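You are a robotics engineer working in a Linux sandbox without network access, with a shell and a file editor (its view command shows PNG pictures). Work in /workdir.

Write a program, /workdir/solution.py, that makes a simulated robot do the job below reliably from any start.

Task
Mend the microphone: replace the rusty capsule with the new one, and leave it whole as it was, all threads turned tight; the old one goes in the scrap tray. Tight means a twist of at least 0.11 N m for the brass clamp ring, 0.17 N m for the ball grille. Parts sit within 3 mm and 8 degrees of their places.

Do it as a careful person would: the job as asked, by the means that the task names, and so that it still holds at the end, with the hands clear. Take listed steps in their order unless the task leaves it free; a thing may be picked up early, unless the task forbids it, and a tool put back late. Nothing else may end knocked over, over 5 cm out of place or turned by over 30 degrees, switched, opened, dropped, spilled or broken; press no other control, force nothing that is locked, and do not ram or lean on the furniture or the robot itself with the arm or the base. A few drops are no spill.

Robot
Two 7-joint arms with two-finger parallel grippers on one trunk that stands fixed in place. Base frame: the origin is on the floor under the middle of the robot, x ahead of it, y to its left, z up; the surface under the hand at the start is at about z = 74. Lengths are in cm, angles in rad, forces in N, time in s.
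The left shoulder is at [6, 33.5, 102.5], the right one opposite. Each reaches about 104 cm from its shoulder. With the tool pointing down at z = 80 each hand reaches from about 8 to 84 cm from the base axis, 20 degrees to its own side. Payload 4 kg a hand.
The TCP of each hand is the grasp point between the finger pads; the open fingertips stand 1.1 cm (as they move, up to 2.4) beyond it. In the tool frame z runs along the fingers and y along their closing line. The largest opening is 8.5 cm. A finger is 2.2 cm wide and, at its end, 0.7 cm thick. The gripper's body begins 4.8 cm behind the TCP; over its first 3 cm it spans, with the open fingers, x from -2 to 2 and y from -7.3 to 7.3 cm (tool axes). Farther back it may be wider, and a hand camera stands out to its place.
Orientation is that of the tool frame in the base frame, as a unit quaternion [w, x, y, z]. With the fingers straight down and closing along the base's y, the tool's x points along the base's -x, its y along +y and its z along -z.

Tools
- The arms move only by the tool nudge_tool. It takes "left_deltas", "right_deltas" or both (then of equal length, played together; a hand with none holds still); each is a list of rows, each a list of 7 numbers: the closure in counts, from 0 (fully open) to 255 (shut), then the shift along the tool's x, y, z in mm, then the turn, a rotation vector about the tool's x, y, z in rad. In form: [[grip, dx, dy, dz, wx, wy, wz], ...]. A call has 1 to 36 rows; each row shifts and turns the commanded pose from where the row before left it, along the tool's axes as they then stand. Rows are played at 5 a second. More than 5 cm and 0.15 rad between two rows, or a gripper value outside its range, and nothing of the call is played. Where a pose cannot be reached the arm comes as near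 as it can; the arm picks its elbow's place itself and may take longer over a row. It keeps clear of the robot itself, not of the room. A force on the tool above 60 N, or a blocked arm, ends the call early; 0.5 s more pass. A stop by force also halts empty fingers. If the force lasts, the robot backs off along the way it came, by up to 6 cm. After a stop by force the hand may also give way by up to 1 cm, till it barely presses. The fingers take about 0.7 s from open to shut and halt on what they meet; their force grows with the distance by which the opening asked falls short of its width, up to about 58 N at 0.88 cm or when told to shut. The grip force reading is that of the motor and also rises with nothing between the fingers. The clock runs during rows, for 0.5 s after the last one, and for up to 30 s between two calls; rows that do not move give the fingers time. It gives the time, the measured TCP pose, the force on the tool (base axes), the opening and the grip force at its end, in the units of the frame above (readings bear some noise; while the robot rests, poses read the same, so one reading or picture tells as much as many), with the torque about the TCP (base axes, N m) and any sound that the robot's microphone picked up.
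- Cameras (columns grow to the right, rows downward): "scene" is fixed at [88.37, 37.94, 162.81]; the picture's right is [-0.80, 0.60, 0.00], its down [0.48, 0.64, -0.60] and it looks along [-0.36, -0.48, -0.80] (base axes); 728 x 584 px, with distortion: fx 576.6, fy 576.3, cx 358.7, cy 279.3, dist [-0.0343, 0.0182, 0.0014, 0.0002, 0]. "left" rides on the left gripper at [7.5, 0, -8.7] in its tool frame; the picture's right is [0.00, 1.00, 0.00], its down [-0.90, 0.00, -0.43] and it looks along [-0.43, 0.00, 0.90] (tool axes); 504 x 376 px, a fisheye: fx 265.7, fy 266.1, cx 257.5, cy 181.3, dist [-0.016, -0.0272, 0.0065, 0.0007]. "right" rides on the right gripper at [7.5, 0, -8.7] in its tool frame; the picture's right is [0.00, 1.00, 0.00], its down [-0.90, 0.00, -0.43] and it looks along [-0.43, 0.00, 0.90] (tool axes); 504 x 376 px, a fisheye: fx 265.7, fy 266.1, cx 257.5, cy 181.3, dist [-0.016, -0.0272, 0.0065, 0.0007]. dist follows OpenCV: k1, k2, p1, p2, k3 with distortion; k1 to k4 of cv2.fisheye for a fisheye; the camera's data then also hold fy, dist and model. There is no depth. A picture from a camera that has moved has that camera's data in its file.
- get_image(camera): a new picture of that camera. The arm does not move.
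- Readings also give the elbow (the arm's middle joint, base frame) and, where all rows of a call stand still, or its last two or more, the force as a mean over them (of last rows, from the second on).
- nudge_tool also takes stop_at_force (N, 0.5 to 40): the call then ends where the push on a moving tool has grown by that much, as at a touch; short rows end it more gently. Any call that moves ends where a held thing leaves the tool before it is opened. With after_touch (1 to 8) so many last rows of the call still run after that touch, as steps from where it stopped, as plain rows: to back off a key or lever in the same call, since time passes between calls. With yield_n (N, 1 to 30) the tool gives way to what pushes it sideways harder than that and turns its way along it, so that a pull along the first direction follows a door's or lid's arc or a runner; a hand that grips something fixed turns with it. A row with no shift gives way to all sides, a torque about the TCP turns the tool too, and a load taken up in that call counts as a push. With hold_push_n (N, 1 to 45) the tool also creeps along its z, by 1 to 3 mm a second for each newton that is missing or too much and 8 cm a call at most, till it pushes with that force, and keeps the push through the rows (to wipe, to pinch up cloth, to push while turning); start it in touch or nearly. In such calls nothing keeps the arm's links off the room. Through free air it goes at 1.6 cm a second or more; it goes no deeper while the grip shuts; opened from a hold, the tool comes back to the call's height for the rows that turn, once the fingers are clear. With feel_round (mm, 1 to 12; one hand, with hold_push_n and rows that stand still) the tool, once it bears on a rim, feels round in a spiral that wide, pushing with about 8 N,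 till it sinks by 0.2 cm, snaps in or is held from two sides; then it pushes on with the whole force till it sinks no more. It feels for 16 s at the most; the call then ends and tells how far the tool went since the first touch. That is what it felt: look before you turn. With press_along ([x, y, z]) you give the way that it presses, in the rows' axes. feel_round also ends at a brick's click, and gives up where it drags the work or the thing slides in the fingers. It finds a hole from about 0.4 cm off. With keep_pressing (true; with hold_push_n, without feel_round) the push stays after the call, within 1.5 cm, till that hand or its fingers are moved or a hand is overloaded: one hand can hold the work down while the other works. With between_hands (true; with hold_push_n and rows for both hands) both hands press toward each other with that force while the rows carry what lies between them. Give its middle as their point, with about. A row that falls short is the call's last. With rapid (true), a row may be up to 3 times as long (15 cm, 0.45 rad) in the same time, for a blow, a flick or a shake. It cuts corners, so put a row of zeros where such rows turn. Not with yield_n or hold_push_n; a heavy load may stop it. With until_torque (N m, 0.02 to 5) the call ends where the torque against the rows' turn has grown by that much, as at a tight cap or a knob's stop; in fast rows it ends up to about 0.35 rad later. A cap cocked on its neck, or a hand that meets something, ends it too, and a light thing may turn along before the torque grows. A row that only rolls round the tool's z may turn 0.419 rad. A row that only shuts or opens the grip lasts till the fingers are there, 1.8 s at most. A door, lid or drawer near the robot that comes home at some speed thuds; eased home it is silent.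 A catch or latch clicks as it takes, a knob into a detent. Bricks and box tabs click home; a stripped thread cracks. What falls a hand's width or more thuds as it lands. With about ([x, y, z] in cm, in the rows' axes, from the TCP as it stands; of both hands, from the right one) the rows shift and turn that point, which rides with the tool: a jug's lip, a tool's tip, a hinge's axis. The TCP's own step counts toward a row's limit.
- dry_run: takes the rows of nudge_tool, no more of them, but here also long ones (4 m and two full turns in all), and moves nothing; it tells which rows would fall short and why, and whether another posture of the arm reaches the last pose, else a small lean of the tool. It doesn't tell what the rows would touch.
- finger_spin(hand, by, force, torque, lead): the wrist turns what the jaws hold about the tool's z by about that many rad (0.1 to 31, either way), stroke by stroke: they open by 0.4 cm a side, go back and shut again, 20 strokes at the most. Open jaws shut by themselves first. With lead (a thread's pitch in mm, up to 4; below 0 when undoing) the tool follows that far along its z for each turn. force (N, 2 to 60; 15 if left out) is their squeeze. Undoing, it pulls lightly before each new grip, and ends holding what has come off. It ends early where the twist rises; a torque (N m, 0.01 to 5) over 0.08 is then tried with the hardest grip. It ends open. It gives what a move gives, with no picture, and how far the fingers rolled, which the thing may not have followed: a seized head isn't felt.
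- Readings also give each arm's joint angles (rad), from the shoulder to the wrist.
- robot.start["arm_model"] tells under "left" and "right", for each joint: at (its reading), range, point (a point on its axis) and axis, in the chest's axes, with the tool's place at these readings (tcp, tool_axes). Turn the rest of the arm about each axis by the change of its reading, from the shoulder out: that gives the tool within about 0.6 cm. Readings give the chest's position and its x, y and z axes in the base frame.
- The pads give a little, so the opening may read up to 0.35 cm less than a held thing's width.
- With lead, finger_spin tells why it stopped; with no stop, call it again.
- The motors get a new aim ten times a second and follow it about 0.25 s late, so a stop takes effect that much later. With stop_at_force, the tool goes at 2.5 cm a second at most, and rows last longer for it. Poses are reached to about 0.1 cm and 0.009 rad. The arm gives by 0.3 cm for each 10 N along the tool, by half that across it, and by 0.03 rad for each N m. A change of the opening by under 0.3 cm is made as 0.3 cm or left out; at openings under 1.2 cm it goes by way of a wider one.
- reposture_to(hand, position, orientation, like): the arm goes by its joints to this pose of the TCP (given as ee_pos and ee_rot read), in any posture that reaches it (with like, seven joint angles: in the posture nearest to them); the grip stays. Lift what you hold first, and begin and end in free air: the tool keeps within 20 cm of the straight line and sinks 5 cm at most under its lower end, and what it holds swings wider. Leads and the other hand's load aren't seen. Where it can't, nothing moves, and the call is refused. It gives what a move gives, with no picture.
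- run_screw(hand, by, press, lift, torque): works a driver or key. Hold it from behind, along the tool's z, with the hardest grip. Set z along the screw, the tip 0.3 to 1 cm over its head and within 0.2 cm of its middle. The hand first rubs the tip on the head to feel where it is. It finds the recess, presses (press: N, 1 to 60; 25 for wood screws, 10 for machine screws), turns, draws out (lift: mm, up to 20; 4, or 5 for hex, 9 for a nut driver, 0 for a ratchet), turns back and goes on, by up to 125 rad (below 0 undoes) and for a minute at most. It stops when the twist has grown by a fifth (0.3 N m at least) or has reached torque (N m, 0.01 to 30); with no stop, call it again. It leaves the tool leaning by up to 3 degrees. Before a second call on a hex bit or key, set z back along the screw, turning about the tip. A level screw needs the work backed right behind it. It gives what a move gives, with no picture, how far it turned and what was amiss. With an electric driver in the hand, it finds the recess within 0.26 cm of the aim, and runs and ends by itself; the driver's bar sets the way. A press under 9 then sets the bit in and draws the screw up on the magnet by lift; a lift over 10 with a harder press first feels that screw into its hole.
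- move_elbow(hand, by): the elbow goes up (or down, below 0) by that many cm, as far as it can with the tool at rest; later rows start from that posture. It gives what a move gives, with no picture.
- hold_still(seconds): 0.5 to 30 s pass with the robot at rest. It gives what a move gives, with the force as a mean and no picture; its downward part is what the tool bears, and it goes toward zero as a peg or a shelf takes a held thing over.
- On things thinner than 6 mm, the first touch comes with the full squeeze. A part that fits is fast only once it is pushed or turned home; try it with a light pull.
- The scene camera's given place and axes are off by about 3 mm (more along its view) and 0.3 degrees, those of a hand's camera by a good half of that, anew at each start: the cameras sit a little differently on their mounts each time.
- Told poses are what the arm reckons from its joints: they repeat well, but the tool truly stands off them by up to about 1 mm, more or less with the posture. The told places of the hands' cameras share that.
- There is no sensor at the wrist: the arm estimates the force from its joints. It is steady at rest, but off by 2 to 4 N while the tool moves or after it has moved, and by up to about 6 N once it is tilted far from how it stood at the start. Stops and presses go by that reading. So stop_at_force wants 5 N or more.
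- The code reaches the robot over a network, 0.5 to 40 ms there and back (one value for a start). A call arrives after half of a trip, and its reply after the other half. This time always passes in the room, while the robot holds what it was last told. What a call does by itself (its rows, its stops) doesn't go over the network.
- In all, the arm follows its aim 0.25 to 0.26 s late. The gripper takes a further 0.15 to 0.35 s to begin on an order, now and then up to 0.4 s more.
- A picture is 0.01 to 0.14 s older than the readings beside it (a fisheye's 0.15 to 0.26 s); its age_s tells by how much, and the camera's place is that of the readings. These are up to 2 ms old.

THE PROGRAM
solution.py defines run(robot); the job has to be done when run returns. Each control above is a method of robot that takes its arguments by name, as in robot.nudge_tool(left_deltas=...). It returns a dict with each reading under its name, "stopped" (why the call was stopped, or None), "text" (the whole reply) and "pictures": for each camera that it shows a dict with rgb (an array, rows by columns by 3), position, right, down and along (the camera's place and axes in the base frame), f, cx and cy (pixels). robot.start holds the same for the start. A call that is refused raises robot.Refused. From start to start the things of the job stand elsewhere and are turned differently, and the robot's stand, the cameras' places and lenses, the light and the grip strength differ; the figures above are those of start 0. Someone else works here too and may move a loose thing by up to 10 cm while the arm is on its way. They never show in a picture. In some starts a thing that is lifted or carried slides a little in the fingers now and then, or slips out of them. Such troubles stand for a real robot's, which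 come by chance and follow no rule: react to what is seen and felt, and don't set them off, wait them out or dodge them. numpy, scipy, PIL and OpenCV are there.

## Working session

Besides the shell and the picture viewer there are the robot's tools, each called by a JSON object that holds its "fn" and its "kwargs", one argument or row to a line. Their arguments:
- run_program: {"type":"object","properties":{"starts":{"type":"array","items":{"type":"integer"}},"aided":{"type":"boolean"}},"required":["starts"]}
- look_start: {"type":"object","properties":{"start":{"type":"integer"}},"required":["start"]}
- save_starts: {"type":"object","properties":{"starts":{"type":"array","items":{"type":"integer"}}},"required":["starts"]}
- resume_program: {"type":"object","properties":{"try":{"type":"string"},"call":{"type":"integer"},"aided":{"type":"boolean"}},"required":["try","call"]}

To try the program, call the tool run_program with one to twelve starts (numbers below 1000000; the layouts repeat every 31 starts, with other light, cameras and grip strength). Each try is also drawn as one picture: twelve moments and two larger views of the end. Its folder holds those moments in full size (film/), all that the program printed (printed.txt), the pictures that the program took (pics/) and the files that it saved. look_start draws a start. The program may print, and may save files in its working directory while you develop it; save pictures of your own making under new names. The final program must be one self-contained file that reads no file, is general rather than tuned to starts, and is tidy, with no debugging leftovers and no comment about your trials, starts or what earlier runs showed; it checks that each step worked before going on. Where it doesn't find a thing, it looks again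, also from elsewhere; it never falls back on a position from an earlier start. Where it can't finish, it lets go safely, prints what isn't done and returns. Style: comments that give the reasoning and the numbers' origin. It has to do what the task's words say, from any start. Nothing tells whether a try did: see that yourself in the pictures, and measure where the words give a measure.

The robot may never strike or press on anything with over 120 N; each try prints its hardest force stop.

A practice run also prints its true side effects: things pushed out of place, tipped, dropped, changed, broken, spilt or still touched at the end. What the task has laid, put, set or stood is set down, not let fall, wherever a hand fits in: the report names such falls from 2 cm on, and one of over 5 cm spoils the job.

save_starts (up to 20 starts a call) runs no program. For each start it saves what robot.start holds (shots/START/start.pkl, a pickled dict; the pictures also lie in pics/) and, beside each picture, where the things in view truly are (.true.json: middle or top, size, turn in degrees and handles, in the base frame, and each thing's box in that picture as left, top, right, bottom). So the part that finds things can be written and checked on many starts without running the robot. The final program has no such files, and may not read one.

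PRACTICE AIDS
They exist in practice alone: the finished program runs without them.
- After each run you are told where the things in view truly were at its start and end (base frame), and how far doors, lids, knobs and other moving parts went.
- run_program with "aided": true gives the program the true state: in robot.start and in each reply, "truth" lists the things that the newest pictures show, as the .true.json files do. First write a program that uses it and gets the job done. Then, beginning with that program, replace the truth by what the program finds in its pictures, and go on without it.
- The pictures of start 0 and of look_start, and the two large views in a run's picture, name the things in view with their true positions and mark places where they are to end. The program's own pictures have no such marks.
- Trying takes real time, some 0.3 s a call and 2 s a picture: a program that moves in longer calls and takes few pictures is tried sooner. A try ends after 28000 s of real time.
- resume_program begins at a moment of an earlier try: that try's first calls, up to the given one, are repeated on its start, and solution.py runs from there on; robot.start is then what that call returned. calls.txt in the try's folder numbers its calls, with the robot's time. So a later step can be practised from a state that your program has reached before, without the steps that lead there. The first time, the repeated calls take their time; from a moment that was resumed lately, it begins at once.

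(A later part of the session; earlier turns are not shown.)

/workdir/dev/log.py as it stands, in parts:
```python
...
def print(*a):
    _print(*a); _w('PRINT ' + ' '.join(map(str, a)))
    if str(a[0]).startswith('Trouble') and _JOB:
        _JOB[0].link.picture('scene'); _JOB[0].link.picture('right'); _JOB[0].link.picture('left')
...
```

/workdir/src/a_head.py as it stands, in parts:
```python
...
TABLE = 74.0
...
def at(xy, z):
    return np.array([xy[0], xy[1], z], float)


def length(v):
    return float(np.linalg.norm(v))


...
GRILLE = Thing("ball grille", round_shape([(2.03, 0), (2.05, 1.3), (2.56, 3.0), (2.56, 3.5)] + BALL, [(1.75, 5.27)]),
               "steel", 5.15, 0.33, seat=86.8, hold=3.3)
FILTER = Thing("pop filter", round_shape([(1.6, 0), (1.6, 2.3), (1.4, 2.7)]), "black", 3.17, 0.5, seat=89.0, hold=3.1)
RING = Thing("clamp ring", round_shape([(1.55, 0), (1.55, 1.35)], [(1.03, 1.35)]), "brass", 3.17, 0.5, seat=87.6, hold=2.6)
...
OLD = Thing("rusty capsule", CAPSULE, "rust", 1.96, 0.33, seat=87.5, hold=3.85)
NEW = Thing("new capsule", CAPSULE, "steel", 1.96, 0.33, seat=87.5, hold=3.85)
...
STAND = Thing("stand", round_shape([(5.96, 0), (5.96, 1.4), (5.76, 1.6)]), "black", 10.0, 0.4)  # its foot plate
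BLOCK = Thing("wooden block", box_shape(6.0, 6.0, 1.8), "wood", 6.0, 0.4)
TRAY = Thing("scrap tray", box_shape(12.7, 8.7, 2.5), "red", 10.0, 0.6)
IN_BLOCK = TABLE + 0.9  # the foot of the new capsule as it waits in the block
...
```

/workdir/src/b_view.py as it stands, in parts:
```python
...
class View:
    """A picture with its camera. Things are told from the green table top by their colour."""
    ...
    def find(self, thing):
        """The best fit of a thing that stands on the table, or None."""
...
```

```bash
cd /workdir && nproc && cat > dev/ev.py <<'E'
"""scores of true and false candidates over all logged pictures"""
import sys,pickle,glob,numpy as np,os
os.environ['OMP_NUM_THREADS']='1'
exec(''.join(open(f).read() for f in sorted(glob.glob('src/[ab]_*.py'))))
cv2.setNumThreads(1)
NAMES={GRILLE:'ball grille',FILTER:'black pop filter',RING:'brass clamp ring',OLD:'rusty capsule',NEW:'new capsule',BLOCK:'capsule block',STAND:'service stand',TRAY:'scrap tray'}
def load(f):
    d=pickle.load(open(f,'rb')); n=d['now']
    R=Rotation.from_quat(np.roll(n['right_ee_rot'],-1)).as_matrix()
    d['tcp'],d['R']=np.array(n['right_ee_pos']),R
    d['hand']=d['pic']['model']=='fisheye' and np.linalg.norm(np.array(d['pic']['position'])-d['tcp']-R@d['camera'])<1
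    d['view']=View(d['pic'],d['tcp']+R@d['camera'] if d['hand'] else None)
    d['T']={t['name']:t for t in d['truth'] or [] if 'centre' in t}
    return d
def files(*pats):
    return sorted(sum((glob.glob(f'runs/{p}/p[0-9]*.pkl') for p in pats),[]))
def pmap(fn,xs):
    import multiprocessing as mp
    with mp.Pool(os.cpu_count()) as p: return p.map(fn,xs,chunksize=8)
E
cat > dev/e1.py <<'E'
exec(open('dev/ev.py').read())
PART={'grille':GRILLE,'filter':FILTER,'ring':RING,'capsule':NEW}
def one(f):
    d=load(f); w=d['where']; v=d['view']; out=[]
    if not d['hand']: return out
    if w.endswith('search') and 'fetch' in w and 'scrap' not in w:
        for th in (GRILLE,FILTER,RING,BLOCK):
            t=d['T'].get(NAMES[th]); least,th.least=th.least,0.05
            fit=v.find(th); th.least=least
            target=th is (BLOCK if 'capsule' in w else PART[w.split('/')[0].split(':')[1]])
            there=t is not None and t['centre'][2]<78
            err=length(fit.place[:2]-t['centre'][:2]) if fit and there else None
            out.append(('far',th.name,f,target,there,fit.quality if fit else 0,err))
    if w.split('/')[-1].startswith('fetch') and d['now']['right_opening']>8:
        th=PART[w.split(':')[-1]]; t=d['T'].get(NAMES[th])
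        if t:
            p=at(t['centre'],IN_BLOCK if th is NEW else TABLE); fit=v.fit(th.shape,p+(.2,-.2,0))
            out.append(('near',th.name,f,True,True,fit.quality,length(fit.place-p)))
            fit=v.fit(th.shape,p+(2.5,-2,0)); out.append(('nearfalse',th.name,f,True,True,fit.quality,length(fit.place-p)))
    return out
R=sum(pmap(one,files('025*','027*','028*','029*')),[])
pickle.dump(R,open('/tmp/e1.pk','wb'))
def q(x): return f"n={len(x)} "+' '.join(f'{v:.2f}' for v in np.percentile(x,[0,5,25,50,95,100])) if len(x) else ''
for kind in ('far','near','nearfalse'):
  for n in sorted({r[1] for r in R}):
    X=[r for r in R if r[:2]==(kind,n)]
    if not X: continue
    print(kind,n)
    good=[r for r in X if r[6] is not None and r[6]<.8]
    print('   target ok',q([r[5] for r in good if r[3]]),' err',q([r[6] for r in good if r[3]]))
    if kind=='far': print('   other ok ',q([r[5] for r in good if not r[3]]))
    print('   false    ',q([r[5] for r in X if r not in good and r[5]>0]),' missed targets',[r[2] for r in X if r[3] and r not in good][:5] if kind!='nearfalse' else '')
E
time python3 dev/e1.py
```

```text
2
far ball grille
   target ok n=27 0.33 0.37 0.45 0.47 0.56 0.57  err n=27 0.03 0.04 0.07 0.12 0.24 0.29
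   other ok  n=118 0.31 0.37 0.46 0.53 0.68 0.72
   false     n=4 0.14 0.14 0.14 0.27 0.41 0.41  missed targets []
far clamp ring
   target ok n=26 0.89 0.96 0.99 1.00 1.00 1.00  err n=26 0.03 0.04 0.08 0.11 0.20 0.22
   other ok  n=64 0.58 0.73 0.80 0.86 0.98 0.99
   false     n=58 0.05 0.09 0.12 0.14 0.70 0.73  missed targets []
far pop filter
   target ok n=32 0.96 0.97 0.99 1.00 1.00 1.00  err n=32 0.01 0.04 0.08 0.13 0.31 0.43
   other ok  n=90 0.82 0.98 0.99 1.00 1.00 1.00
   false     n=27 0.12 0.14 0.21 0.23 0.37 0.41  missed targets []
far wooden block
   target ok n=64 0.56 0.73 0.75 0.80 1.00 1.00  err n=64 0.02 0.03 0.07 0.12 0.24 0.41
   other ok  n=85 0.71 0.76 0.88 0.93 1.00 1.00
   false       missed targets []
near ball grille
   target ok n=27 0.35 0.38 0.45 0.51 0.62 0.63  err n=27 0.04 0.06 0.08 0.10 0.24 0.31
   false       missed targets []
near clamp ring
   target ok n=26 0.61 0.95 0.96 0.97 0.99 0.99  err n=26 0.01 0.03 0.06 0.07 0.15 0.20
   false       missed targets []
near new capsule
   target ok n=64 0.00 0.30 0.44 0.49 0.55 0.56  err n=64 0.01 0.02 0.05 0.08 0.18 0.28
   false       missed targets []
near pop filter
   target ok n=31 0.99 0.99 1.00 1.00 1.00 1.00  err n=31 0.01 0.03 0.06 0.08 0.35 0.78
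   false     n=1 0.12 0.12 0.12 0.12 0.12 0.12  missed targets ['runs/027_start120/p178.pkl']
nearfalse ball grille
   target ok   err 
   false     n=27 0.05 0.05 0.06 0.07 0.09 0.12  missed targets 
nearfalse clamp ring
   target ok   err 
   false     n=26 0.06 0.07 0.07 0.08 0.09 0.10  missed targets 
nearfalse new capsule
   target ok   err 
   false     n=63 0.15 0.16 0.20 0.23 0.27 0.29  missed targets 
nearfalse pop filter
   target ok   err 
   false     n=32 0.03 0.03 0.04 0.04 0.06 0.07  missed targets 
real	0m55.580s
user	1m36.163s
sys	0m13.385s
```

```bash
cd /workdir && cat mk.sh && wc -l src/* && cat src/a_head.py src/b_view.py
```

```text
#!/bin/bash
# mk.sh [extra dev files]: builds solution.py from src/
cat src/[a-z]_*.py "$@" > solution.py; python3 -m py_compile solution.py
   79 src/a_head.py
  191 src/b_view.py
  157 src/c_arm.py
  498 src/d_job.py
  925 total
"""Replace the capsule of a vocal microphone that stands in a service stand.

The handle sits loose in its stand, so the left hand holds it from the side while the right hand
works from above: grille, pop filter and clamp ring come off and are parked on the table, the rusty
capsule goes to the scrap tray, the new one is pushed home, and the parts go back in reverse order.
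Lengths are in cm and in the base frame, angles in rad, forces in N, twists in N m.
"""
import time
from collections import namedtuple

import cv2
import numpy as np
from scipy.spatial.transform import Rotation

TABLE = 74.0
UP = np.array([0.0, 0.0, 1.0])


def rot(vector):
    return Rotation.from_rotvec(vector).as_matrix()


def rotvec(matrix):
    return Rotation.from_matrix(matrix).as_rotvec()


def at(xy, z):
    return np.array([xy[0], xy[1], z], float)


def length(v):
    return float(np.linalg.norm(v))


def unit(v):
    return v / length(v)


# A shape is a list of point sets: first its body, of which the silhouette shows, then sharp circles
# on its top. Heights count from its foot. All sizes were measured in the hand cameras' pictures.
def round_shape(outline, circles=()):
    a = np.linspace(0, 2 * np.pi, 48, endpoint=False)
    return [np.vstack([np.c_[r * np.cos(a), r * np.sin(a), 0 * a + h] for r, h in rings])
            for rings in [outline] + [[circle] for circle in circles]]


def box_shape(x, y, z):
    return [np.array([[i * x, j * y, k * z] for i in (-0.5, 0.5) for j in (-0.5, 0.5) for k in (0, 1)])]


# A thing is found by its colour, the width of its patch in a plan of the table, and the least score
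# that tells it from look-alikes. A part also has its seat (the height of its foot on the microphone)
# and its hold, the height of the TCP over its foot. The fingertips reach 2.4 cm beyond the TCP, so
# these holds keep them 0.2 cm over the ring's foot and the capsule's flange, and 0.7 cm over the foot
# of the filter, which sits on a ring of its own width.
class Thing:
    def __init__(self, name, shape, colour, width, least, seat=None, hold=None):
        self.name, self.shape, self.colour, self.width, self.least = name, shape, colour, width, least
        self.seat, self.hold, self.height = seat, hold, shape[0][:, 2].max()


BALL = [(2.5 * np.cos(a), 3.25 + 2.5 * np.sin(a)) for a in np.radians([-45, -25, 25, 45, 65, 85])]
GRILLE = Thing("ball grille", round_shape([(2.03, 0), (2.05, 1.3), (2.56, 3.0), (2.56, 3.5)] + BALL, [(1.75, 5.27)]),
               "steel", 5.15, 0.33, seat=86.8, hold=3.3)
FILTER = Thing("pop filter", round_shape([(1.6, 0), (1.6, 2.3), (1.4, 2.7)]), "black", 3.17, 0.5, seat=89.0, hold=3.1)
RING = Thing("clamp ring", round_shape([(1.55, 0), (1.55, 1.35)], [(1.03, 1.35)]), "brass", 3.17, 0.5, seat=87.6, hold=2.6)
CAPSULE = round_shape([(0.58, 0), (1.17, 0.9), (1.17, 1.2), (0.98, 3.5), (0.9, 3.6)], [(0.91, 3.6)])
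OLD = Thing("rusty capsule", CAPSULE, "rust", 1.96, 0.33, seat=87.5, hold=3.85)
NEW = Thing("new capsule", CAPSULE, "steel", 1.96, 0.33, seat=87.5, hold=3.85)
# The bare top of the handle: two threaded steps and the capsule's socket.
NECK = Thing("neck", round_shape([(1.88, 0), (1.88, 0.6), (1.77, 1.35), (1.28, 2.2)], [(0.7, 2.2), (1.28, 2.2), (1.77, 1.35)]),
             "steel", 3.76, 0.33, seat=86.2)
STAND = Thing("stand", round_shape([(5.96, 0), (5.96, 1.4), (5.76, 1.6)]), "black", 10.0, 0.4)  # its foot plate
BLOCK = Thing("wooden block", box_shape(6.0, 6.0, 1.8), "wood", 6.0, 0.4)
TRAY = Thing("scrap tray", box_shape(12.7, 8.7, 2.5), "red", 10.0, 0.6)
IN_BLOCK = TABLE + 0.9  # the foot of the new capsule as it waits in the block
TRAY_FLOOR = TABLE + 0.4


# ---------------------------------------------------------------------------------------- seeing

CELL = 0.25  # side of a cell in the plans of the table
PLAN = np.stack(np.meshgrid(np.arange(30, 100, CELL), np.arange(-65, 55, CELL), indexing="ij"), -1)

# Where a shape was found, how it is turned, and what share of its lines lie on edges in the picture.
Fit = namedtuple("Fit", "place turn quality")


def disc(radius):
    n = int(radius / CELL)
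    return (np.hypot(*np.mgrid[-n:n + 1, -n:n + 1]) <= radius / CELL).astype(np.float32)


def share(mask, outer, inner=0.0):
    """For each cell of a plan, the share of the disc or annulus round it that the mask covers."""
    whole, hole = disc(outer), disc(inner) * (inner > 0)
    total = [cv2.filter2D(mask.astype(np.float32), -1, k, borderType=cv2.BORDER_CONSTANT)
             for k in (whole, hole)]
    return (total[0] - total[1]) / (whole.sum() - hole.sum())


def sample(image, pixels):
    pixels = pixels.astype(np.float32)
    return cv2.remap(np.asarray(image, np.float32), pixels[..., 0], pixels[..., 1], cv2.INTER_LINEAR)


class View:
    """A picture with its camera. Things are told from the green table top by their colour."""

    def __init__(self, picture, eye=None):
        self.picture = picture
        self.eye = np.array(picture["position"] if eye is None else eye, float)
        self.axes = np.array([picture["right"], picture["down"], picture["along"]], float)
        rgb = cv2.GaussianBlur(picture["rgb"].astype(np.float32), (0, 0), 0.7)
        # After a square root, the grain is about as strong in dark as in light places.
        down, right = np.gradient(np.sqrt(rgb), axis=(0, 1))
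        self.slopes = np.dstack([np.sum(a * b, 2) for a, b in ((right, right), (right, down), (down, down))])
        # Ratios of the channels hold in shadow; the offset keeps the grain of black things small.
        log = np.log(rgb + 12)
        colour = np.dstack([log[..., 0] - log[..., 1], log[..., 1] - log[..., 2], log.mean(2)])
        seen = self.plan(colour)[::4, ::4].reshape(-1, 3)
        green = seen[(seen[:, 0] < -0.12) & (seen[:, 1] > -0.05)]
        # Each picture has its own cast and exposure, so all colours count from the table's.
        table = np.median(green, 0) if len(green) > 50 else np.array([-0.3, 0.15, 4.9])
        redder, yellower, lighter = np.moveaxis(colour - table, 2, 0)
        self.table = (np.abs(redder) < 0.16) & (np.abs(yellower) < 0.14) & (lighter > -0.85)
        self.colours = {name: mask & ~self.table for name, mask in dict(
            black=(lighter < -0.45) & (redder < 0.55) & (yellower < 0.15),
            red=(redder > 0.7) & (yellower < 0.25),
            wood=(redder > 0.15) & (redder < 0.9) & (yellower > -0.03) & (lighter > -0.5),
            brass=yellower > 0.15,
            rust=(redder > 0.55) & (yellower > 0.1),
            steel=(redder < 0.55) & (yellower < 0.05) & (lighter > -0.45)).items()}
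        # Bare metal mirrors the table and has dark holes; closing the mask fills those in.
        self.colours["steel"] = cv2.morphologyEx(self.colours["steel"].astype(np.uint8), cv2.MORPH_CLOSE,
                                                 disc(1.25).astype(np.uint8))

    def project(self, points):
        x, y, z = np.moveaxis((points - self.eye) @ self.axes.T, -1, 0)
        k = self.picture["dist"]
        if self.picture["model"] == "fisheye":
            r = np.hypot(x, y) + 1e-9
            t = np.arctan2(r, z)
            s = t * np.polyval([k[3], k[2], k[1], k[0], 1], t * t) / r
            u, v, valid = x * s, y * s, t < 1.05  # beyond this angle the lens shows black
        else:
            valid = z > 1
            x, y = x / np.maximum(z, 1), y / np.maximum(z, 1)
            q = x * x + y * y
            s = np.polyval([k[4], k[1], k[0], 1], q)
            u = x * s + 2 * k[2] * x * y + k[3] * (q + 2 * x * x)
            v = y * s + k[2] * (q + 2 * y * y) + 2 * k[3] * x * y
        pixels = np.stack([self.picture["f"] * u + self.picture["cx"],
                           self.picture["fy"] * v + self.picture["cy"]], -1)
        return np.where(valid[..., None], pixels, -1e4)

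    def plan(self, image, z=TABLE):
        """The image as it would look from straight above, if all it shows lay at height z."""
        return sample(image, self.project(np.dstack([PLAN, np.full(PLAN.shape[:2], z)])))

    def contour(self, points, count):
        """Evenly spaced points on the silhouette of a convex body, with pixels and outward normals."""
        rays = points - self.eye
        along = unit(rays.mean(0))
        across = unit(np.cross(self.axes[1], along))
        flat = np.c_[rays @ across, rays @ np.cross(along, across)] / (rays @ along)[:, None]
        hull = cv2.convexHull((1000 * flat).astype(np.float32), returnPoints=False).ravel()
        hull = np.r_[hull, hull[0]]
        way = np.r_[0, np.cumsum(np.linalg.norm(np.diff(flat[hull], axis=0), axis=1))]
        stops = (np.arange(count) + 0.5) / count * way[-1]
        rim, ahead, behind = (np.stack([np.interp((stops + d * way[-1]) % way[-1], way, c)
                                        for c in points[hull].T], -1) for d in (0, 0.004, -0.004))
        pixels = self.project(rim)
        normals = (self.project(ahead) - self.project(behind))[:, ::-1] * [1, -1]
        normals /= np.linalg.norm(normals, axis=1, keepdims=True) + 1e-9
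        return rim, pixels, normals * np.sign(np.sum(normals * (pixels - pixels.mean(0))))

    def lines(self, shape, place, turn):
        """Points along all lines of a shape, with pixels, normals and whether they are on its silhouette."""
        lines = [self.contour(points @ turn.T + place, 36 if i else 72) for i, points in enumerate(shape)]
        rim, pixels, normals = (np.vstack(values) for values in zip(*lines))
        return rim, pixels, normals, np.arange(len(rim)) < 72

    def edge(self, pixels, normals, outer):
        """How steep the picture is along the normals, and how well (0 to 1) that fits a thing's edge.

        The grain makes slopes of up to 0.2, a clear edge 0.7 or more. A slope across the normal is
        a sign of texture, and a silhouette counts in full only where the table begins.
        """
        xx, xy, yy = np.moveaxis(sample(self.slopes, pixels), -1, 0)
        x, y = normals[:, :1], normals[:, 1:]
        square = np.clip(x * x * xx + 2 * x * y * xy + y * y * yy, 0, xx + yy)
        along, across = np.sqrt(square), np.sqrt(xx + yy - square)
        begins = sample(self.table, pixels + 2.5 * normals[:, None]) - sample(self.table, pixels - 2.5 * normals[:, None])
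        return along, np.clip((along - across - 0.15) / 0.5, 0, 1) * np.where(outer[:, None] & (begins < 0.4), 0.4, 1)

    def fit(self, shape, place, turn=np.eye(3), reach=0.8, spin=False, lift=False):
        """Slide a shape sideways till its lines lie on edges; if asked, also spin it about the vertical or lift it."""
        place = np.array(place, float)
        scale = self.picture["f"] / length(place + turn @ shape[0].mean(0) - self.eye)  # pixels a cm
        rim, pixels, normals, outer = self.lines(shape, place, turn)
        if pixels.min() < -1e3:
            return Fit(place, turn, 0.0)
        # First the best of all shifts within reach, so that a texture or a neighbour can't mislead.
        grid = np.linspace(-reach, reach, 2 * int(np.clip(reach * scale / 1.2, 2, 20)) + 1)
        shifts = np.stack(np.meshgrid(grid, grid), -1).reshape(-1, 2)
        motion = np.stack([self.project(rim + move) - pixels for move in 0.1 * np.eye(3)[:2]], 1) / 0.1
        votes = self.edge(pixels[:, None] + shifts @ motion, normals, outer)[1].sum(0)
        place += at(shifts[votes.argmax()], 0)
        # Then least squares on the edges nearby, with ever less weight for stray ones.
        steps = np.arange(-5, 5.1, 0.5)
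        for width in [4.0, 3.0, 3.0] * (spin or lift) + [2.0, 1.4, 1.0, 1.0]:
            rim, pixels, normals, outer = self.lines(shape, place, turn)
            slope, weights = self.edge(pixels[:, None] + steps[:, None] * normals[:, None], normals, outer)
            before, slope, after = slope[:, :-2], slope[:, 1:-1], slope[:, 2:]
            weights = weights[:, 1:-1] * ((slope > before) & (slope >= after))
            offsets = steps[1:-1] + 0.25 * np.clip((after - before) / (2 * slope - before - after + 1e-9), -1, 1)
            near = weights / (1 + (offsets / width) ** 2) ** 2
            offset, weight = offsets[np.arange(len(rim)), near.argmax(1)], near.max(1)
            moves = [[1, 0, 0], [0, 1, 0], UP * lift, np.cross(UP, rim - place) * spin]
            rates = np.stack([np.sum((self.project(rim + 0.01 * np.array(move)) - pixels) * normals, 1) / 0.01
                              for move in moves], 1)
            normal = rates.T @ (weight[:, None] * rates) + 0.01 * scale ** 2 * np.eye(4)
            step = np.linalg.solve(normal, rates.T @ (weight * offset))
            place, turn = place + step[:3], rot(step[3] * UP) @ turn
        return Fit(place, turn, float((weights * (np.abs(offsets) < 1.3)).max(1).mean()))

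    def covers(self, mask, points, sizes=(0.2, 0.45, 0.6, 0.7, 0.8, 0.9)):
        """The share that the mask covers of copies of a body's silhouette in these relative sizes."""
        _, pixels, _ = self.contour(points, 24)
        return float(sample(mask, pixels.mean(0) + np.multiply.outer(sizes, pixels - pixels.mean(0))).mean())

    def spots(self, colour, radius, z, count=4):
        """The likeliest middles of patches of that colour and size, with table round them."""
        score = share(self.plan(self.colours[colour], z), radius)
        score *= share(self.plan(self.table, z), 1.5 * radius + 1.7, 1.5 * radius + 0.7)
        found = []
        while len(found) < count and score.max() > 0.12:
            found.append(PLAN[np.unravel_index(score.argmax(), score.shape)])
            score[np.linalg.norm(PLAN - found[-1], axis=2) < 2 * radius + 1] = 0
        return found

    def find_tray(self):
        """The rectangle round a red patch of the tray's size; its walls add up to 2 cm, and the fingers may hide a part."""
        red = (self.plan(self.colours["red"], TABLE + TRAY.height / 2) > 0.5).astype(np.uint8)
        for patch in cv2.findContours(red.T.copy(), cv2.RETR_EXTERNAL, cv2.CHAIN_APPROX_SIMPLE)[0]:
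            middle, sides, degrees = cv2.minAreaRect(patch)
            filled = cv2.contourArea(patch) / max(1, np.prod(sides))
            if np.abs(CELL * np.sort(sides) - (9.7, 13.7)).max() < 1.8 and filled > TRAY.least:
                yaw = np.radians(degrees + 90 * (sides[0] < sides[1]))
                return Fit(at(PLAN[0, 0] + CELL * np.array(middle), TABLE), rot(yaw * UP), filled)
        return None

    def find(self, thing):
        """The best fit of a thing that stands on the table, or None."""
        if thing is TRAY:
            return self.find_tray()
        shape, radius = thing.shape, thing.width / 2
        best, best_score = None, thing.least
        for xy in self.spots(thing.colour, radius, TABLE + thing.height / 2):
            for yaw in np.arange(0, np.pi / 2, np.pi / 12) if thing is BLOCK else [0]:
                fit = self.fit(shape, at(xy, TABLE), rot(yaw * UP), 1 + radius / 4, spin=thing is BLOCK)
                body = shape[0] @ fit.turn.T + fit.place
                score = (fit.quality * min(1, 2 * self.covers(self.colours[thing.colour], body))
                         * min(1, 1.4 * self.covers(self.table, body, (1.2, 1.35))))
                if score > best_score:
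                    best, best_score = fit._replace(quality=score), score
        return best
```

```bash
cd /workdir && cat src/c_arm.py
```

```text
# ---------------------------------------------------------------------------------------- moving

DOWN = np.diag([-1.0, 1.0, -1.0])  # the tool's axes with the fingers down, at yaw 0
HAND = 31.0  # from the wrist to the TCP, by the arm's model
REACH = 72.8  # from the shoulder to the wrist; stretched straight it is 73.5
ROLL_END = 2.85  # the wrist rolls 3.05 rad either way
OPEN = 8.5
LIGHT, FIRM, HARD = 18, 30, 200  # grips, in N; the last is more than any gripper has

# The tool is turned by yaw about the vertical and then tipped over by the rotation vector lean; jaws
# is the opening asked for. What a target leaves out stays as it was, but a new place gets its own lean.
Pose = namedtuple("Pose", "place yaw lean jaws", defaults=[None] * 4)


class Trouble(Exception):
    """A step didn't work out."""


def axes_of(pose):
    return rot(pose.lean) @ rot(pose.yaw * UP) @ DOWN


class Link:
    """The robot with its latest readings, and what it has heard."""

    def __init__(self, robot):
        self.robot, self.now, self.sounds = robot, robot.start, ""
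        self.strength = 58.0  # of the grippers; the first hard grip tells the true figure
        self.arms = Arm(self, "left"), Arm(self, "right")

    def call(self, control, **arguments):
        try:
            self.now = getattr(self.robot, control)(**arguments)
        except self.robot.Refused as reason:
            raise Trouble(f"a move was refused: {reason}") from None
        self.sounds += "".join(line for line in self.now["text"].split("\n") if line.startswith("heard"))

    def picture(self, camera):
        time.sleep(0.3)  # a picture is up to 0.26 s old, and has to show the arm at rest
        reply = self.robot.get_image(camera=camera)
        self.now = {**self.now, **reply}
        return reply["pictures"][camera]

    def play(self, paths, **options):
        """Run arms through their lists of poses; True if a touch, a twist or the like ended that early."""
        for first in range(0, max(map(len, paths.values())), 36):
            batch = {arm: poses[first:first + 36] for arm, poses in paths.items()}
            self.call("nudge_tool", **{f"{arm.side}_deltas": arm.rows(poses) for arm, poses in batch.items()}, **options)
            if self.now["stopped"] or "feel_round" in options:
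                # Now the rows of both arms count from where the tools stand.
                for arm in self.arms:
                    arm.aim = min(batch.get(arm) or [arm.aim], key=arm.miss)
                    arm.correct(1.0)
                return True
            for arm, poses in batch.items():
                arm.aim = poses[-1]
        return False


class Arm:
    """One arm. Rows count from the commanded pose, not the measured one, so that pose is kept here."""

    def __init__(self, link, side):
        self.link, self.side = link, side
        self.shoulder = np.array([6.0, 33.0 if side == "left" else -33.0, 102.5])
        self.aim = Pose(self.place, 0.0, np.zeros(3), OPEN)
        self.correct(1.0)

    def reading(self, name):
        return np.array(self.link.now[f"{self.side}_{name}"], float)

    place = property(lambda self: self.reading("ee_pos"))
    axes = property(lambda self: Rotation.from_quat(np.roll(self.reading("ee_rot"), -1)).as_matrix())
    force = property(lambda self: self.reading("contact_force"))
    twist = property(lambda self: self.reading("torque")[2])
    opening = property(lambda self: float(self.reading("opening")))

    def miss(self, pose):
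        return length(self.place - pose.place) + 10 * length(rotvec(self.axes.T @ axes_of(pose)))

    def correct(self, part):
        """Move what is taken for the commanded pose by that part of the way to the measured one."""
        aim = self.aim
        yaw = aim.yaw + rotvec(rot(aim.lean).T @ self.axes @ (rot(aim.yaw * UP) @ DOWN).T)[2]
        measured = self.place, yaw, rotvec(self.axes @ (rot(yaw * UP) @ DOWN).T)
        self.aim = Pose(*(a + part * (b - a) for a, b in zip(aim, measured)), aim.jaws)

    def yaw_at(self, roll):
        """The yaw at which the right wrist stands at this roll."""
        return self.aim.yaw + roll - self.reading("joint angles")[6]

    def lean_for(self, place):
        """The least lean toward the shoulder that brings a place within reach; the farther, the more to spare."""
        out = unit(at(place - self.shoulder, 0))
        for angle in np.arange(0, 0.95, 0.004):
            lean = angle * np.cross(out, UP)
            if length(place + rot(lean) @ (HAND * UP) - self.shoulder) <= REACH - 5 * angle:
                break
        return lean

    def path(self, targets, step=4.0, roll=0.22):
        """The poses, row by row, on straight lines through the targets."""
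        poses, start = [], self.aim
        for end in targets:
            if end.place is not None:
                place = np.array(end.place, float)
                end = end._replace(place=place, lean=self.lean_for(place) if end.lean is None else end.lean)
            end = Pose(*(a if b is None else b for a, b in zip(start, end)))
            way, tip, turn = length(end.place - start.place), length(end.lean - start.lean), abs(end.yaw - start.yaw)
            # A row may turn by 0.15 rad, or by more if it only rolls and shifts by less than 1 mm.
            count = min(max(way / step, (tip + turn) / min(roll, 0.14)), max(way / min(step, 0.09), turn / roll, tip / 0.005))
            count = max(1, int(np.ceil(count - 1e-6)))
            poses += [Pose(*(a + (b - a) * (i + 1) / count for a, b in zip(start[:3], end)), end.jaws)
                      for i in range(count)]
            start = end
        return poses

    def rows(self, poses):
        return [[float(np.clip(255 * (1 - b.jaws / OPEN), 0, 255)),
                 *np.round(10 * axes_of(a).T @ (b.place - a.place), 6).tolist(),
                 *np.round(rotvec(axes_of(a).T @ axes_of(b)), 7).tolist()]
                for a, b in zip([self.aim] + poses, poses)]

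    def play(self, *targets, step=4.0, roll=0.22, **options):
        """A move that may be in touch with something; True if it was stopped."""
        return self.link.play({self: self.path(targets, step, roll)}, **options)

    def go(self, *targets, step=4.0):
        """A move through free air, checked at its end."""
        if self.play(*targets, step=step):
            raise Trouble(f"the {self.side} arm {self.link.now['stopped']}")
        if self.miss(self.aim) > 1.0:
            self.correct(1.0)
            raise Trouble(f"the {self.side} arm fell short")
        self.correct(0.3)  # a little each time, since the readings scatter by half a mm

    def take_posture(self, pose, joints):
        """The start may have the shoulder flipped, with its first joint near the end of its range."""
        turn = np.roll(Rotation.from_matrix(axes_of(pose)).as_quat(), 1)
        self.link.call("reposture_to", hand=self.side, position=list(pose.place), orientation=turn.tolist(), like=joints)
        self.aim = pose._replace(place=np.array(pose.place, float), jaws=self.aim.jaws)
        self.correct(1.0)

    def raised(self, by):
        return Pose(self.aim.place + by * UP, lean=self.aim.lean)

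    def squeeze(self, width, force):
        """The grip begins 0.2 cm under a thing's width and has its whole strength 0.75 cm further on."""
        self.play(Pose(jaws=max(0, width - 0.2 - 0.75 * force / self.link.strength)))
        return self.holds(width)

    def holds(self, width):
        """Empty jaws read under 0.3 N and a rigid thing over 15; foam gives way, with about 7 N a cm."""
        force = self.reading("finger_force")
        return force > 1 and -(0.3 if force > 15 else 1.3) < self.opening - width < 0.3
```

```bash
cd /workdir && sed -n 1,330p src/d_job.py
```

```text
# --------------------------------------------------------------------------------------- the job

HOLD_Z = 83.3  # the left hand's grip: clear of the stand below and of the right fingers above
HANDLE_WIDTH = 3.17  # at that height
SIDEWAYS = np.array([-np.pi / 2, 0, 0])  # the lean that points the left fingers toward -y
LEFT_REST = Pose([45, 42, 115], np.pi / 2, np.zeros(3))  # clear of the tray and the leaflet
FRONT = -np.pi  # the yaw that puts the right camera in front, away from the leaflet
OVER_LEAFLET = 110.0  # the leaflet stands between robot and microphone, and is 26.5 cm high
OVER_GRILLE = 95.5  # with the TCP here the fingertips clear the whole microphone
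CLEAR = 93.0  # the foot of a carried part is then 1.2 cm over the opened microphone
PITCH = 0.09  # of both threads
THREAD = {RING: 12.0, GRILLE: 15.0}  # their free run: a little under two, and two and a half turns
TIGHT = {RING: 0.11, GRILLE: 0.17}  # as the task asks


class Job:
    def __init__(self, robot):
        self.link = Link(robot)
        self.left, self.right = self.link.arms
        self.camera = np.array([7.5, 0.0, -8.7])  # the right camera's place in the tool's axes
        self.places = {}  # where the things on the table were last seen or left
        self.stack = [NECK, OLD, RING, FILTER, GRILLE]  # what is on the microphone
        self.axis = None  # the microphone's axis, as the right arm reckons places
        self.held = None  # the part that the right hand carries
        self.unused = True  # the new capsule hasn't left its block yet
        self.way_in = []  # the poses by which the left hand has come to the handle
        self.hold_z = None  # the left hand's height while it holds the handle
        self.left_offset = np.zeros(2)  # what the left arm reckons differently

    # Looking

    def look(self):
        # The picture's own place is up to 1.5 mm off the TCP's reading, by which the arm is steered.
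        picture = self.link.picture("right")
        return View(picture, self.right.place + self.right.axes @ self.camera)

    def travel(self, xy, z=None, yaw=FRONT, jaws=None):
        """Take the right hand up, across at a height that clears everything in front of the leaflet, and down to z."""
        here = self.right.aim.place
        top = CLEAR + self.held.hold if self.held else OVER_GRILLE
        top = max(top, z or top) if self.axis is not None else OVER_LEAFLET
        rise = [Pose(at(here, top)), Pose()] if here[2] < top - 0.3 else []
        sink = [Pose(at(xy, z))] if z and z < top else []
        self.right.go(*rise, Pose(at(xy, top), yaw, jaws=jaws), *sink)

    def spot(self, view, thing):
        """A thing's fit in a view, or None. From afar, the new capsule is told by its block."""
        fit = None if thing is NEW and self.unused else view.find(thing)
        if fit is None and thing is NEW and (block := view.find(BLOCK)):
            self.places[BLOCK] = block.place[:2]
            return block._replace(place=at(block.place, IN_BLOCK))
        return fit

    def lookouts(self, thing):
        """Places from which to look for a thing, the likeliest first; 5 cm short, so the fingers don't hide it."""
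        if thing in self.places:
            yield self.places[thing] - (5 * (thing is TRAY), 0), None
        if fit := self.spot(View(self.link.picture("scene")), thing):
            yield fit.place[:2], None
        middle = np.array([60.0, 0.0]) if self.axis is None else self.axis
        for offset in ((0, -15), (0, 8), (-2, -35), (8, -20)):
            yield middle + offset, 103

    def search(self, thing):
        for xy, z in self.lookouts(thing):
            if self.axis is not None:
                xy = np.array([max(xy[0], self.axis[0] - 16), xy[1]])  # keep off the leaflet
            self.travel(xy, z, jaws=None if self.held else OPEN)
            view = self.look()
            if fit := self.spot(view, thing):
                self.places[thing] = fit.place[:2]
                return fit, view
        raise Trouble(f"the {thing.name} wasn't found")

    def survey(self):
        """Find stand, block and tray roughly, and bring the right hand over the microphone."""
        for camera in ("scene", "left", "right"):  # the last is the most exact
            view = View(self.link.robot.start["pictures"][camera])
            self.places.update({thing: fit.place[:2] for thing in (STAND, BLOCK, TRAY) if (fit := view.find(thing))})
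        if BLOCK in self.places:
            self.places[NEW] = self.places[BLOCK]
        self.left.take_posture(LEFT_REST, [-0.3, 0.2, -0.1, 1.3, 0.0, 1.65, 1.8])
        self.right.take_posture(Pose([43, -20, 116], 0.0, np.zeros(3)), [0.0, 0.3, -0.6, 1.3, 0.2, 1.65, 2.6])
        if STAND not in self.places:
            self.search(STAND)
        self.travel(self.places[STAND], 100, 0.0)
        self.axis = self.places[STAND]

    def see_stand(self, view, leeway):
        stand = view.find(STAND)
        if stand is None or length(stand.place[:2] - self.axis) > leeway:
            self.axis = self.places[STAND] = (stand or self.search(STAND)[0]).place[:2]
            raise Trouble("the microphone isn't where it was")
        return stand

    def see_head(self, view, xy):
        head = self.stack[-1]
        fit = view.fit(head.shape, at(xy, head.seat), reach=0.7)
        if fit.quality < 0.25:
            raise Trouble(f"the {head.name} wasn't seen on the microphone")
        return fit.place[:2]

    def calibrate(self):
        """Two looks from opposite sides: their mean is the axis, half their difference the camera's error.

        The camera's error in height shows in the size of the stand's foot.
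        """
        views, feet = [], []
        for yaw in (0.0, FRONT):
            self.travel(self.axis, 94.5, yaw, jaws=OPEN)
            views.append(self.look())
            feet.append(views[-1].fit(STAND.shape, self.see_stand(views[-1], 2.0).place, lift=True).place)
            self.axis = np.mean(feet, 0)[:2]
        lower = np.mean(feet, 0)[2] - TABLE
        for view in views:
            view.eye -= lower * UP
        first, second = (self.see_head(view, foot) for view, foot in zip(views, feet))
        self.axis = self.places[STAND] = (first + second) / 2
        self.camera += self.right.axes.T @ at(self.axis - second, -lower)

    # Holding the handle

    def beside(self, gap, z=HOLD_Z, lean=SIDEWAYS):
        return Pose(at(self.axis + self.left_offset + (0, gap), z), np.pi / 2, lean)

    def steady(self):
        """Grip the handle from the left, while the right camera watches that it stays where and as it is."""
        if self.hold_z:
            return
        left = self.left
        self.calibrate()
        # The camera's mount reaches 5.3 cm down, so the hand stays higher till that has passed the tray.
        for leg in ([self.beside(20, 110, SIDEWAYS / 2), self.beside(12, 96)], [self.beside(5, HOLD_Z + 1.5)]):
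            self.way_in += leg
            left.go(*leg)
            self.see_stand(self.look(), 1.0)
        left.go(self.beside(0), Pose(jaws=HANDLE_WIDTH + 0.6), step=2)
        if not left.squeeze(HANDLE_WIDTH, HARD):
            raise Trouble("the left hand missed the handle")
        self.link.strength = float(left.reading("finger_force"))
        upright = self.axis
        self.axis = self.see_head(self.look(), upright)
        for _ in range(2):
            if length(self.axis - upright) > 0.12:
                # The grip has tipped the handle; the head follows the hand about one to one.
                left.play(Pose(left.aim.place + at(upright - self.axis, 0), lean=SIDEWAYS))
                self.axis = self.see_head(self.look(), upright)
        self.left_offset = left.place[:2] - (self.axis + upright) / 2
        self.hold_z = left.place[2]

    def press_handle(self, force):
        """Press the handle into its stand; held sideways, the left hand gives by 0.055 cm a newton."""
        self.left.play(Pose(at(self.left.aim.place, self.hold_z - 0.055 * force), lean=self.left.aim.lean))

    def release(self):
        left = self.left
        if self.hold_z:
            self.press_handle(0)
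        self.hold_z = None
        if self.way_in:
            left.go(Pose(jaws=OPEN))
            left.go(*self.way_in[::-1], LEFT_REST)
        self.way_in = []

    # Parts on the table

    def grip(self, part, force):
        # Foam may halt the fingers at the first touch and then give way; they follow it.
        gives = (0, 0.3, 0.6) if part is FILTER else (0,)
        if not any(self.right.squeeze(part.width - give, force) for give in gives):
            raise Trouble(f"the {part.name} wasn't gripped")

    def check_held(self):
        if not self.right.holds(self.held.width):
            raise Trouble(f"the {self.held.name} has left the fingers")

    def free_spot(self, view):
        """The nearest place to the right of the microphone with room for a part and the open hand."""
        def far(xy):
            return np.linalg.norm(PLAN - xy, axis=2)

        bare = cv2.morphologyEx((view.plan(view.table) > 0.5).astype(np.uint8), cv2.MORPH_CLOSE, np.ones((3, 3), np.uint8))
        room = cv2.distanceTransform(bare, cv2.DIST_L2, 5) * CELL
        # The open hand is 7.3 cm wide to each side, the grille 2.6 cm; the camera stands out by 10 cm.
        crowd = np.maximum(0, 10.5 - np.min([far(xy) for xy in self.places.values()], 0)) + np.maximum(0, 5.5 - room)
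        stretch = far(self.right.shoulder[:2])
        cost = far(self.axis) + 8 * crowd + np.maximum(0, stretch - 62)
        cost[(room < 3.5) | (far(self.axis) < 15) | (stretch > 69) | (PLAN[..., 0] < self.axis[0] - 6)
             | (PLAN[..., 1] > self.axis[1] - 6)] = np.inf
        if not np.isfinite(cost.min()):
            raise Trouble("there is no free place on the table")
        return PLAN[np.unravel_index(cost.argmin(), cost.shape)]

    def set_down(self, place):
        """Lower the carried part till its foot meets something at about that place, and let go."""
        arm, part = self.right, self.held
        lean = arm.lean_for(place + (part.hold + 2) * UP)
        tcp = place + rot(lean) @ (part.hold * UP)
        arm.go(Pose(tcp + 8 * UP, lean=lean), Pose(tcp + 2.8 * UP, lean=lean))
        self.check_held()
        self.look()
        touched = arm.play(arm.raised(-3.8), step=0.35, stop_at_force=5)
        self.check_held()
        if not touched or arm.place[2] > tcp[2] + 1.6:
            raise Trouble(f"the {part.name} found no floor")
        arm.play(Pose(jaws=part.width + 1.6))
        self.held, self.places[part] = None, place[:2]

    def park(self):
        self.travel(self.axis + (-3, -18))
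        self.check_held()
        spot = self.free_spot(self.look())
        self.right.go(Pose(at(spot, self.right.aim.place[2])))
        self.set_down(at(spot, TABLE))

    def clearance(self, part, xy, yaw):
        """The room left by the open hand's links (6 cm to each side) and its camera, over a part at this yaw."""
        out, across = axes_of(Pose(yaw=yaw, lean=np.zeros(3))).T[:2, :2]
        links = xy + np.outer(np.linspace(-6, 6, 13), across)
        rooms = [np.linalg.norm(links - place, axis=1).min() - 1.5 - thing.width / 2
                 for thing, place in self.places.items() if thing not in (part, BLOCK, STAND, TRAY)]
        rooms += [np.linalg.norm(links - self.axis, axis=1).min() - 6, length(xy + 8.5 * out - self.axis) - 6]
        return min(rooms + [links[:, 0].min() - (self.axis[0] - 13.5)])  # the leaflet's face, at the links' height

    def fetch(self, part):
        arm = self.right
        (place, *_), view = self.search(part)
        for other in set(self.places) & {GRILLE, FILTER, RING} - {part}:
            if fit := view.find(other):
                self.places[other] = fit.place[:2]
        rooms = {i: min(1.0, self.clearance(part, place[:2], FRONT + i * np.pi / 6)) for i in (0, 1, -1, 2, -2, 3, -3)}
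        first = max(rooms, key=rooms.get)
        self.travel(place, place[2] + part.hold + 4, FRONT + first * np.pi / 6)
        fit = self.look().fit(part.shape, place)
        if fit.quality < part.least:
            raise Trouble(f"the {part.name} isn't where it was")
        tcp = fit.place + part.hold * UP
        if arm.play(Pose(at(tcp, arm.aim.place[2]), jaws=part.width + 2), Pose(tcp), step=0.5, stop_at_force=10):
            raise Trouble(f"the fingers met something at the {part.name}")
        # Two grips at right angles put the part on the tool's axis.
        second = next((i for i in (first + 3, first - 3) if rooms.get(i, 0) > 0.3), None)
        if second is not None:
            arm.squeeze(part.width, LIGHT)
            arm.play(Pose(jaws=part.width + 1.2), Pose(yaw=FRONT + second * np.pi / 6))
        self.grip(part, HARD if part in (OLD, NEW) else LIGHT if part is FILTER else FIRM)
        self.held, self.unused = part, self.unused and part is not NEW
        del self.places[part]
        self.look()
        arm.go(arm.raised(3), step=1.5)
        self.check_held()

    # Taking apart

    def straddle(self, part, yaw):
        self.travel(self.axis, yaw=yaw, jaws=part.width + 2)
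        if self.right.play(Pose(at(self.axis, part.seat + part.hold)), step=0.5, stop_at_force=12):
            raise Trouble(f"the fingers met something at the {part.name}")

    def unscrew(self, part):
        arm, left = self.right, self.left
        self.press_handle(8)
        self.straddle(part, arm.yaw_at(-ROLL_END + 0.2))
        z = part.seat + part.hold
        for stroke in range(7):
            self.grip(part, FIRM if stroke < 4 else HARD)
            gap, end = arm.place[2] - left.place[2], arm.yaw_at(ROLL_END)
            rise = PITCH * (end - arm.aim.yaw) / (2 * np.pi)
            # At the top of its thread a part blocks unless it is drawn up, so each stroke draws it by 1.5 mm,
            # and the first is preceded by a pull, in case it has dropped back there.
            turn = [Pose(at(self.axis, z + 0.15), arm.aim.yaw + 0.25), Pose(at(self.axis, z + rise + 0.15), end)]
            z += rise
            for poses in [turn] if stroke else [[], turn]:
                arm.play(*poses, Pose(at(self.axis, z + 0.6)))
                if arm.place[2] - left.place[2] - gap > 0.35:  # on its thread, the hands part by 0.2 cm at most
                    return
            arm.go(Pose(at(self.axis, z)), Pose(jaws=part.width + 1.2), Pose(yaw=arm.yaw_at(-ROLL_END)))
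        raise Trouble(f"the {part.name} doesn't come off")

    def unplug(self, part):
        """Pull the hands apart in steps of about 5 N, till the capsule follows freely."""
        arm, left = self.right, self.left
        self.straddle(part, FRONT)
        self.grip(part, HARD)
        z, rest = arm.place[2], arm.force[2]
        self.link.sounds = ""
        for _ in range(10):
            self.link.play({arm: arm.path([arm.raised(0.25)], 0.126), left: left.path([left.raised(-0.25)], 0.126)})
            if "pop" in self.link.sounds or (arm.place[2] - z > 0.6 and rest - arm.force[2] < 5):
                return self.press_handle(0)
        raise Trouble(f"the {part.name} doesn't come out")

    def take_off(self, part):
        arm = self.right
        self.steady()
        if part in TIGHT:
            self.unscrew(part)
        elif part is FILTER:
            self.press_handle(10)
            self.straddle(part, FRONT)
            self.grip(part, LIGHT)
        else:
            self.unplug(part)
        if arm.play(Pose(at(self.axis, CLEAR + part.hold)), step=0.5, stop_at_force=15) and arm.holds(part.width):
            raise Trouble(f"the {part.name} is still fast")
        self.held = self.stack.pop()
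        self.check_held()

    def remove(self, part):
        if part in self.stack:
            self.take_off(part)
            self.park()

    def in_tray(self, view, tray):
        """Whether rust shows inside the tray's walls; standing or lying, the capsule covers 2 to 4 square cm."""
        inside = (np.abs((PLAN - tray.place[:2]) @ tray.turn[:2, :2]) < (6.0, 4.0)).all(2)
        rust = view.plan(view.colours["rust"], TRAY_FLOOR + 1) > 0.5
        return share(inside & rust, 1.0).max() > 0.35

    def find_tray(self):
        """Look for the tray, then again from nearer, till two looks agree."""
        for _ in range(3):
            tray, _ = self.search(TRAY)
            self.travel(tray.place[:2] - (3, 0), 88)
            near = self.look().find(TRAY)
            if near and length(near.place - tray.place) < 1.5:
                return near
        raise Trouble("the scrap tray doesn't stay in one place")

    def scrap(self):
        if OLD in self.stack:
```

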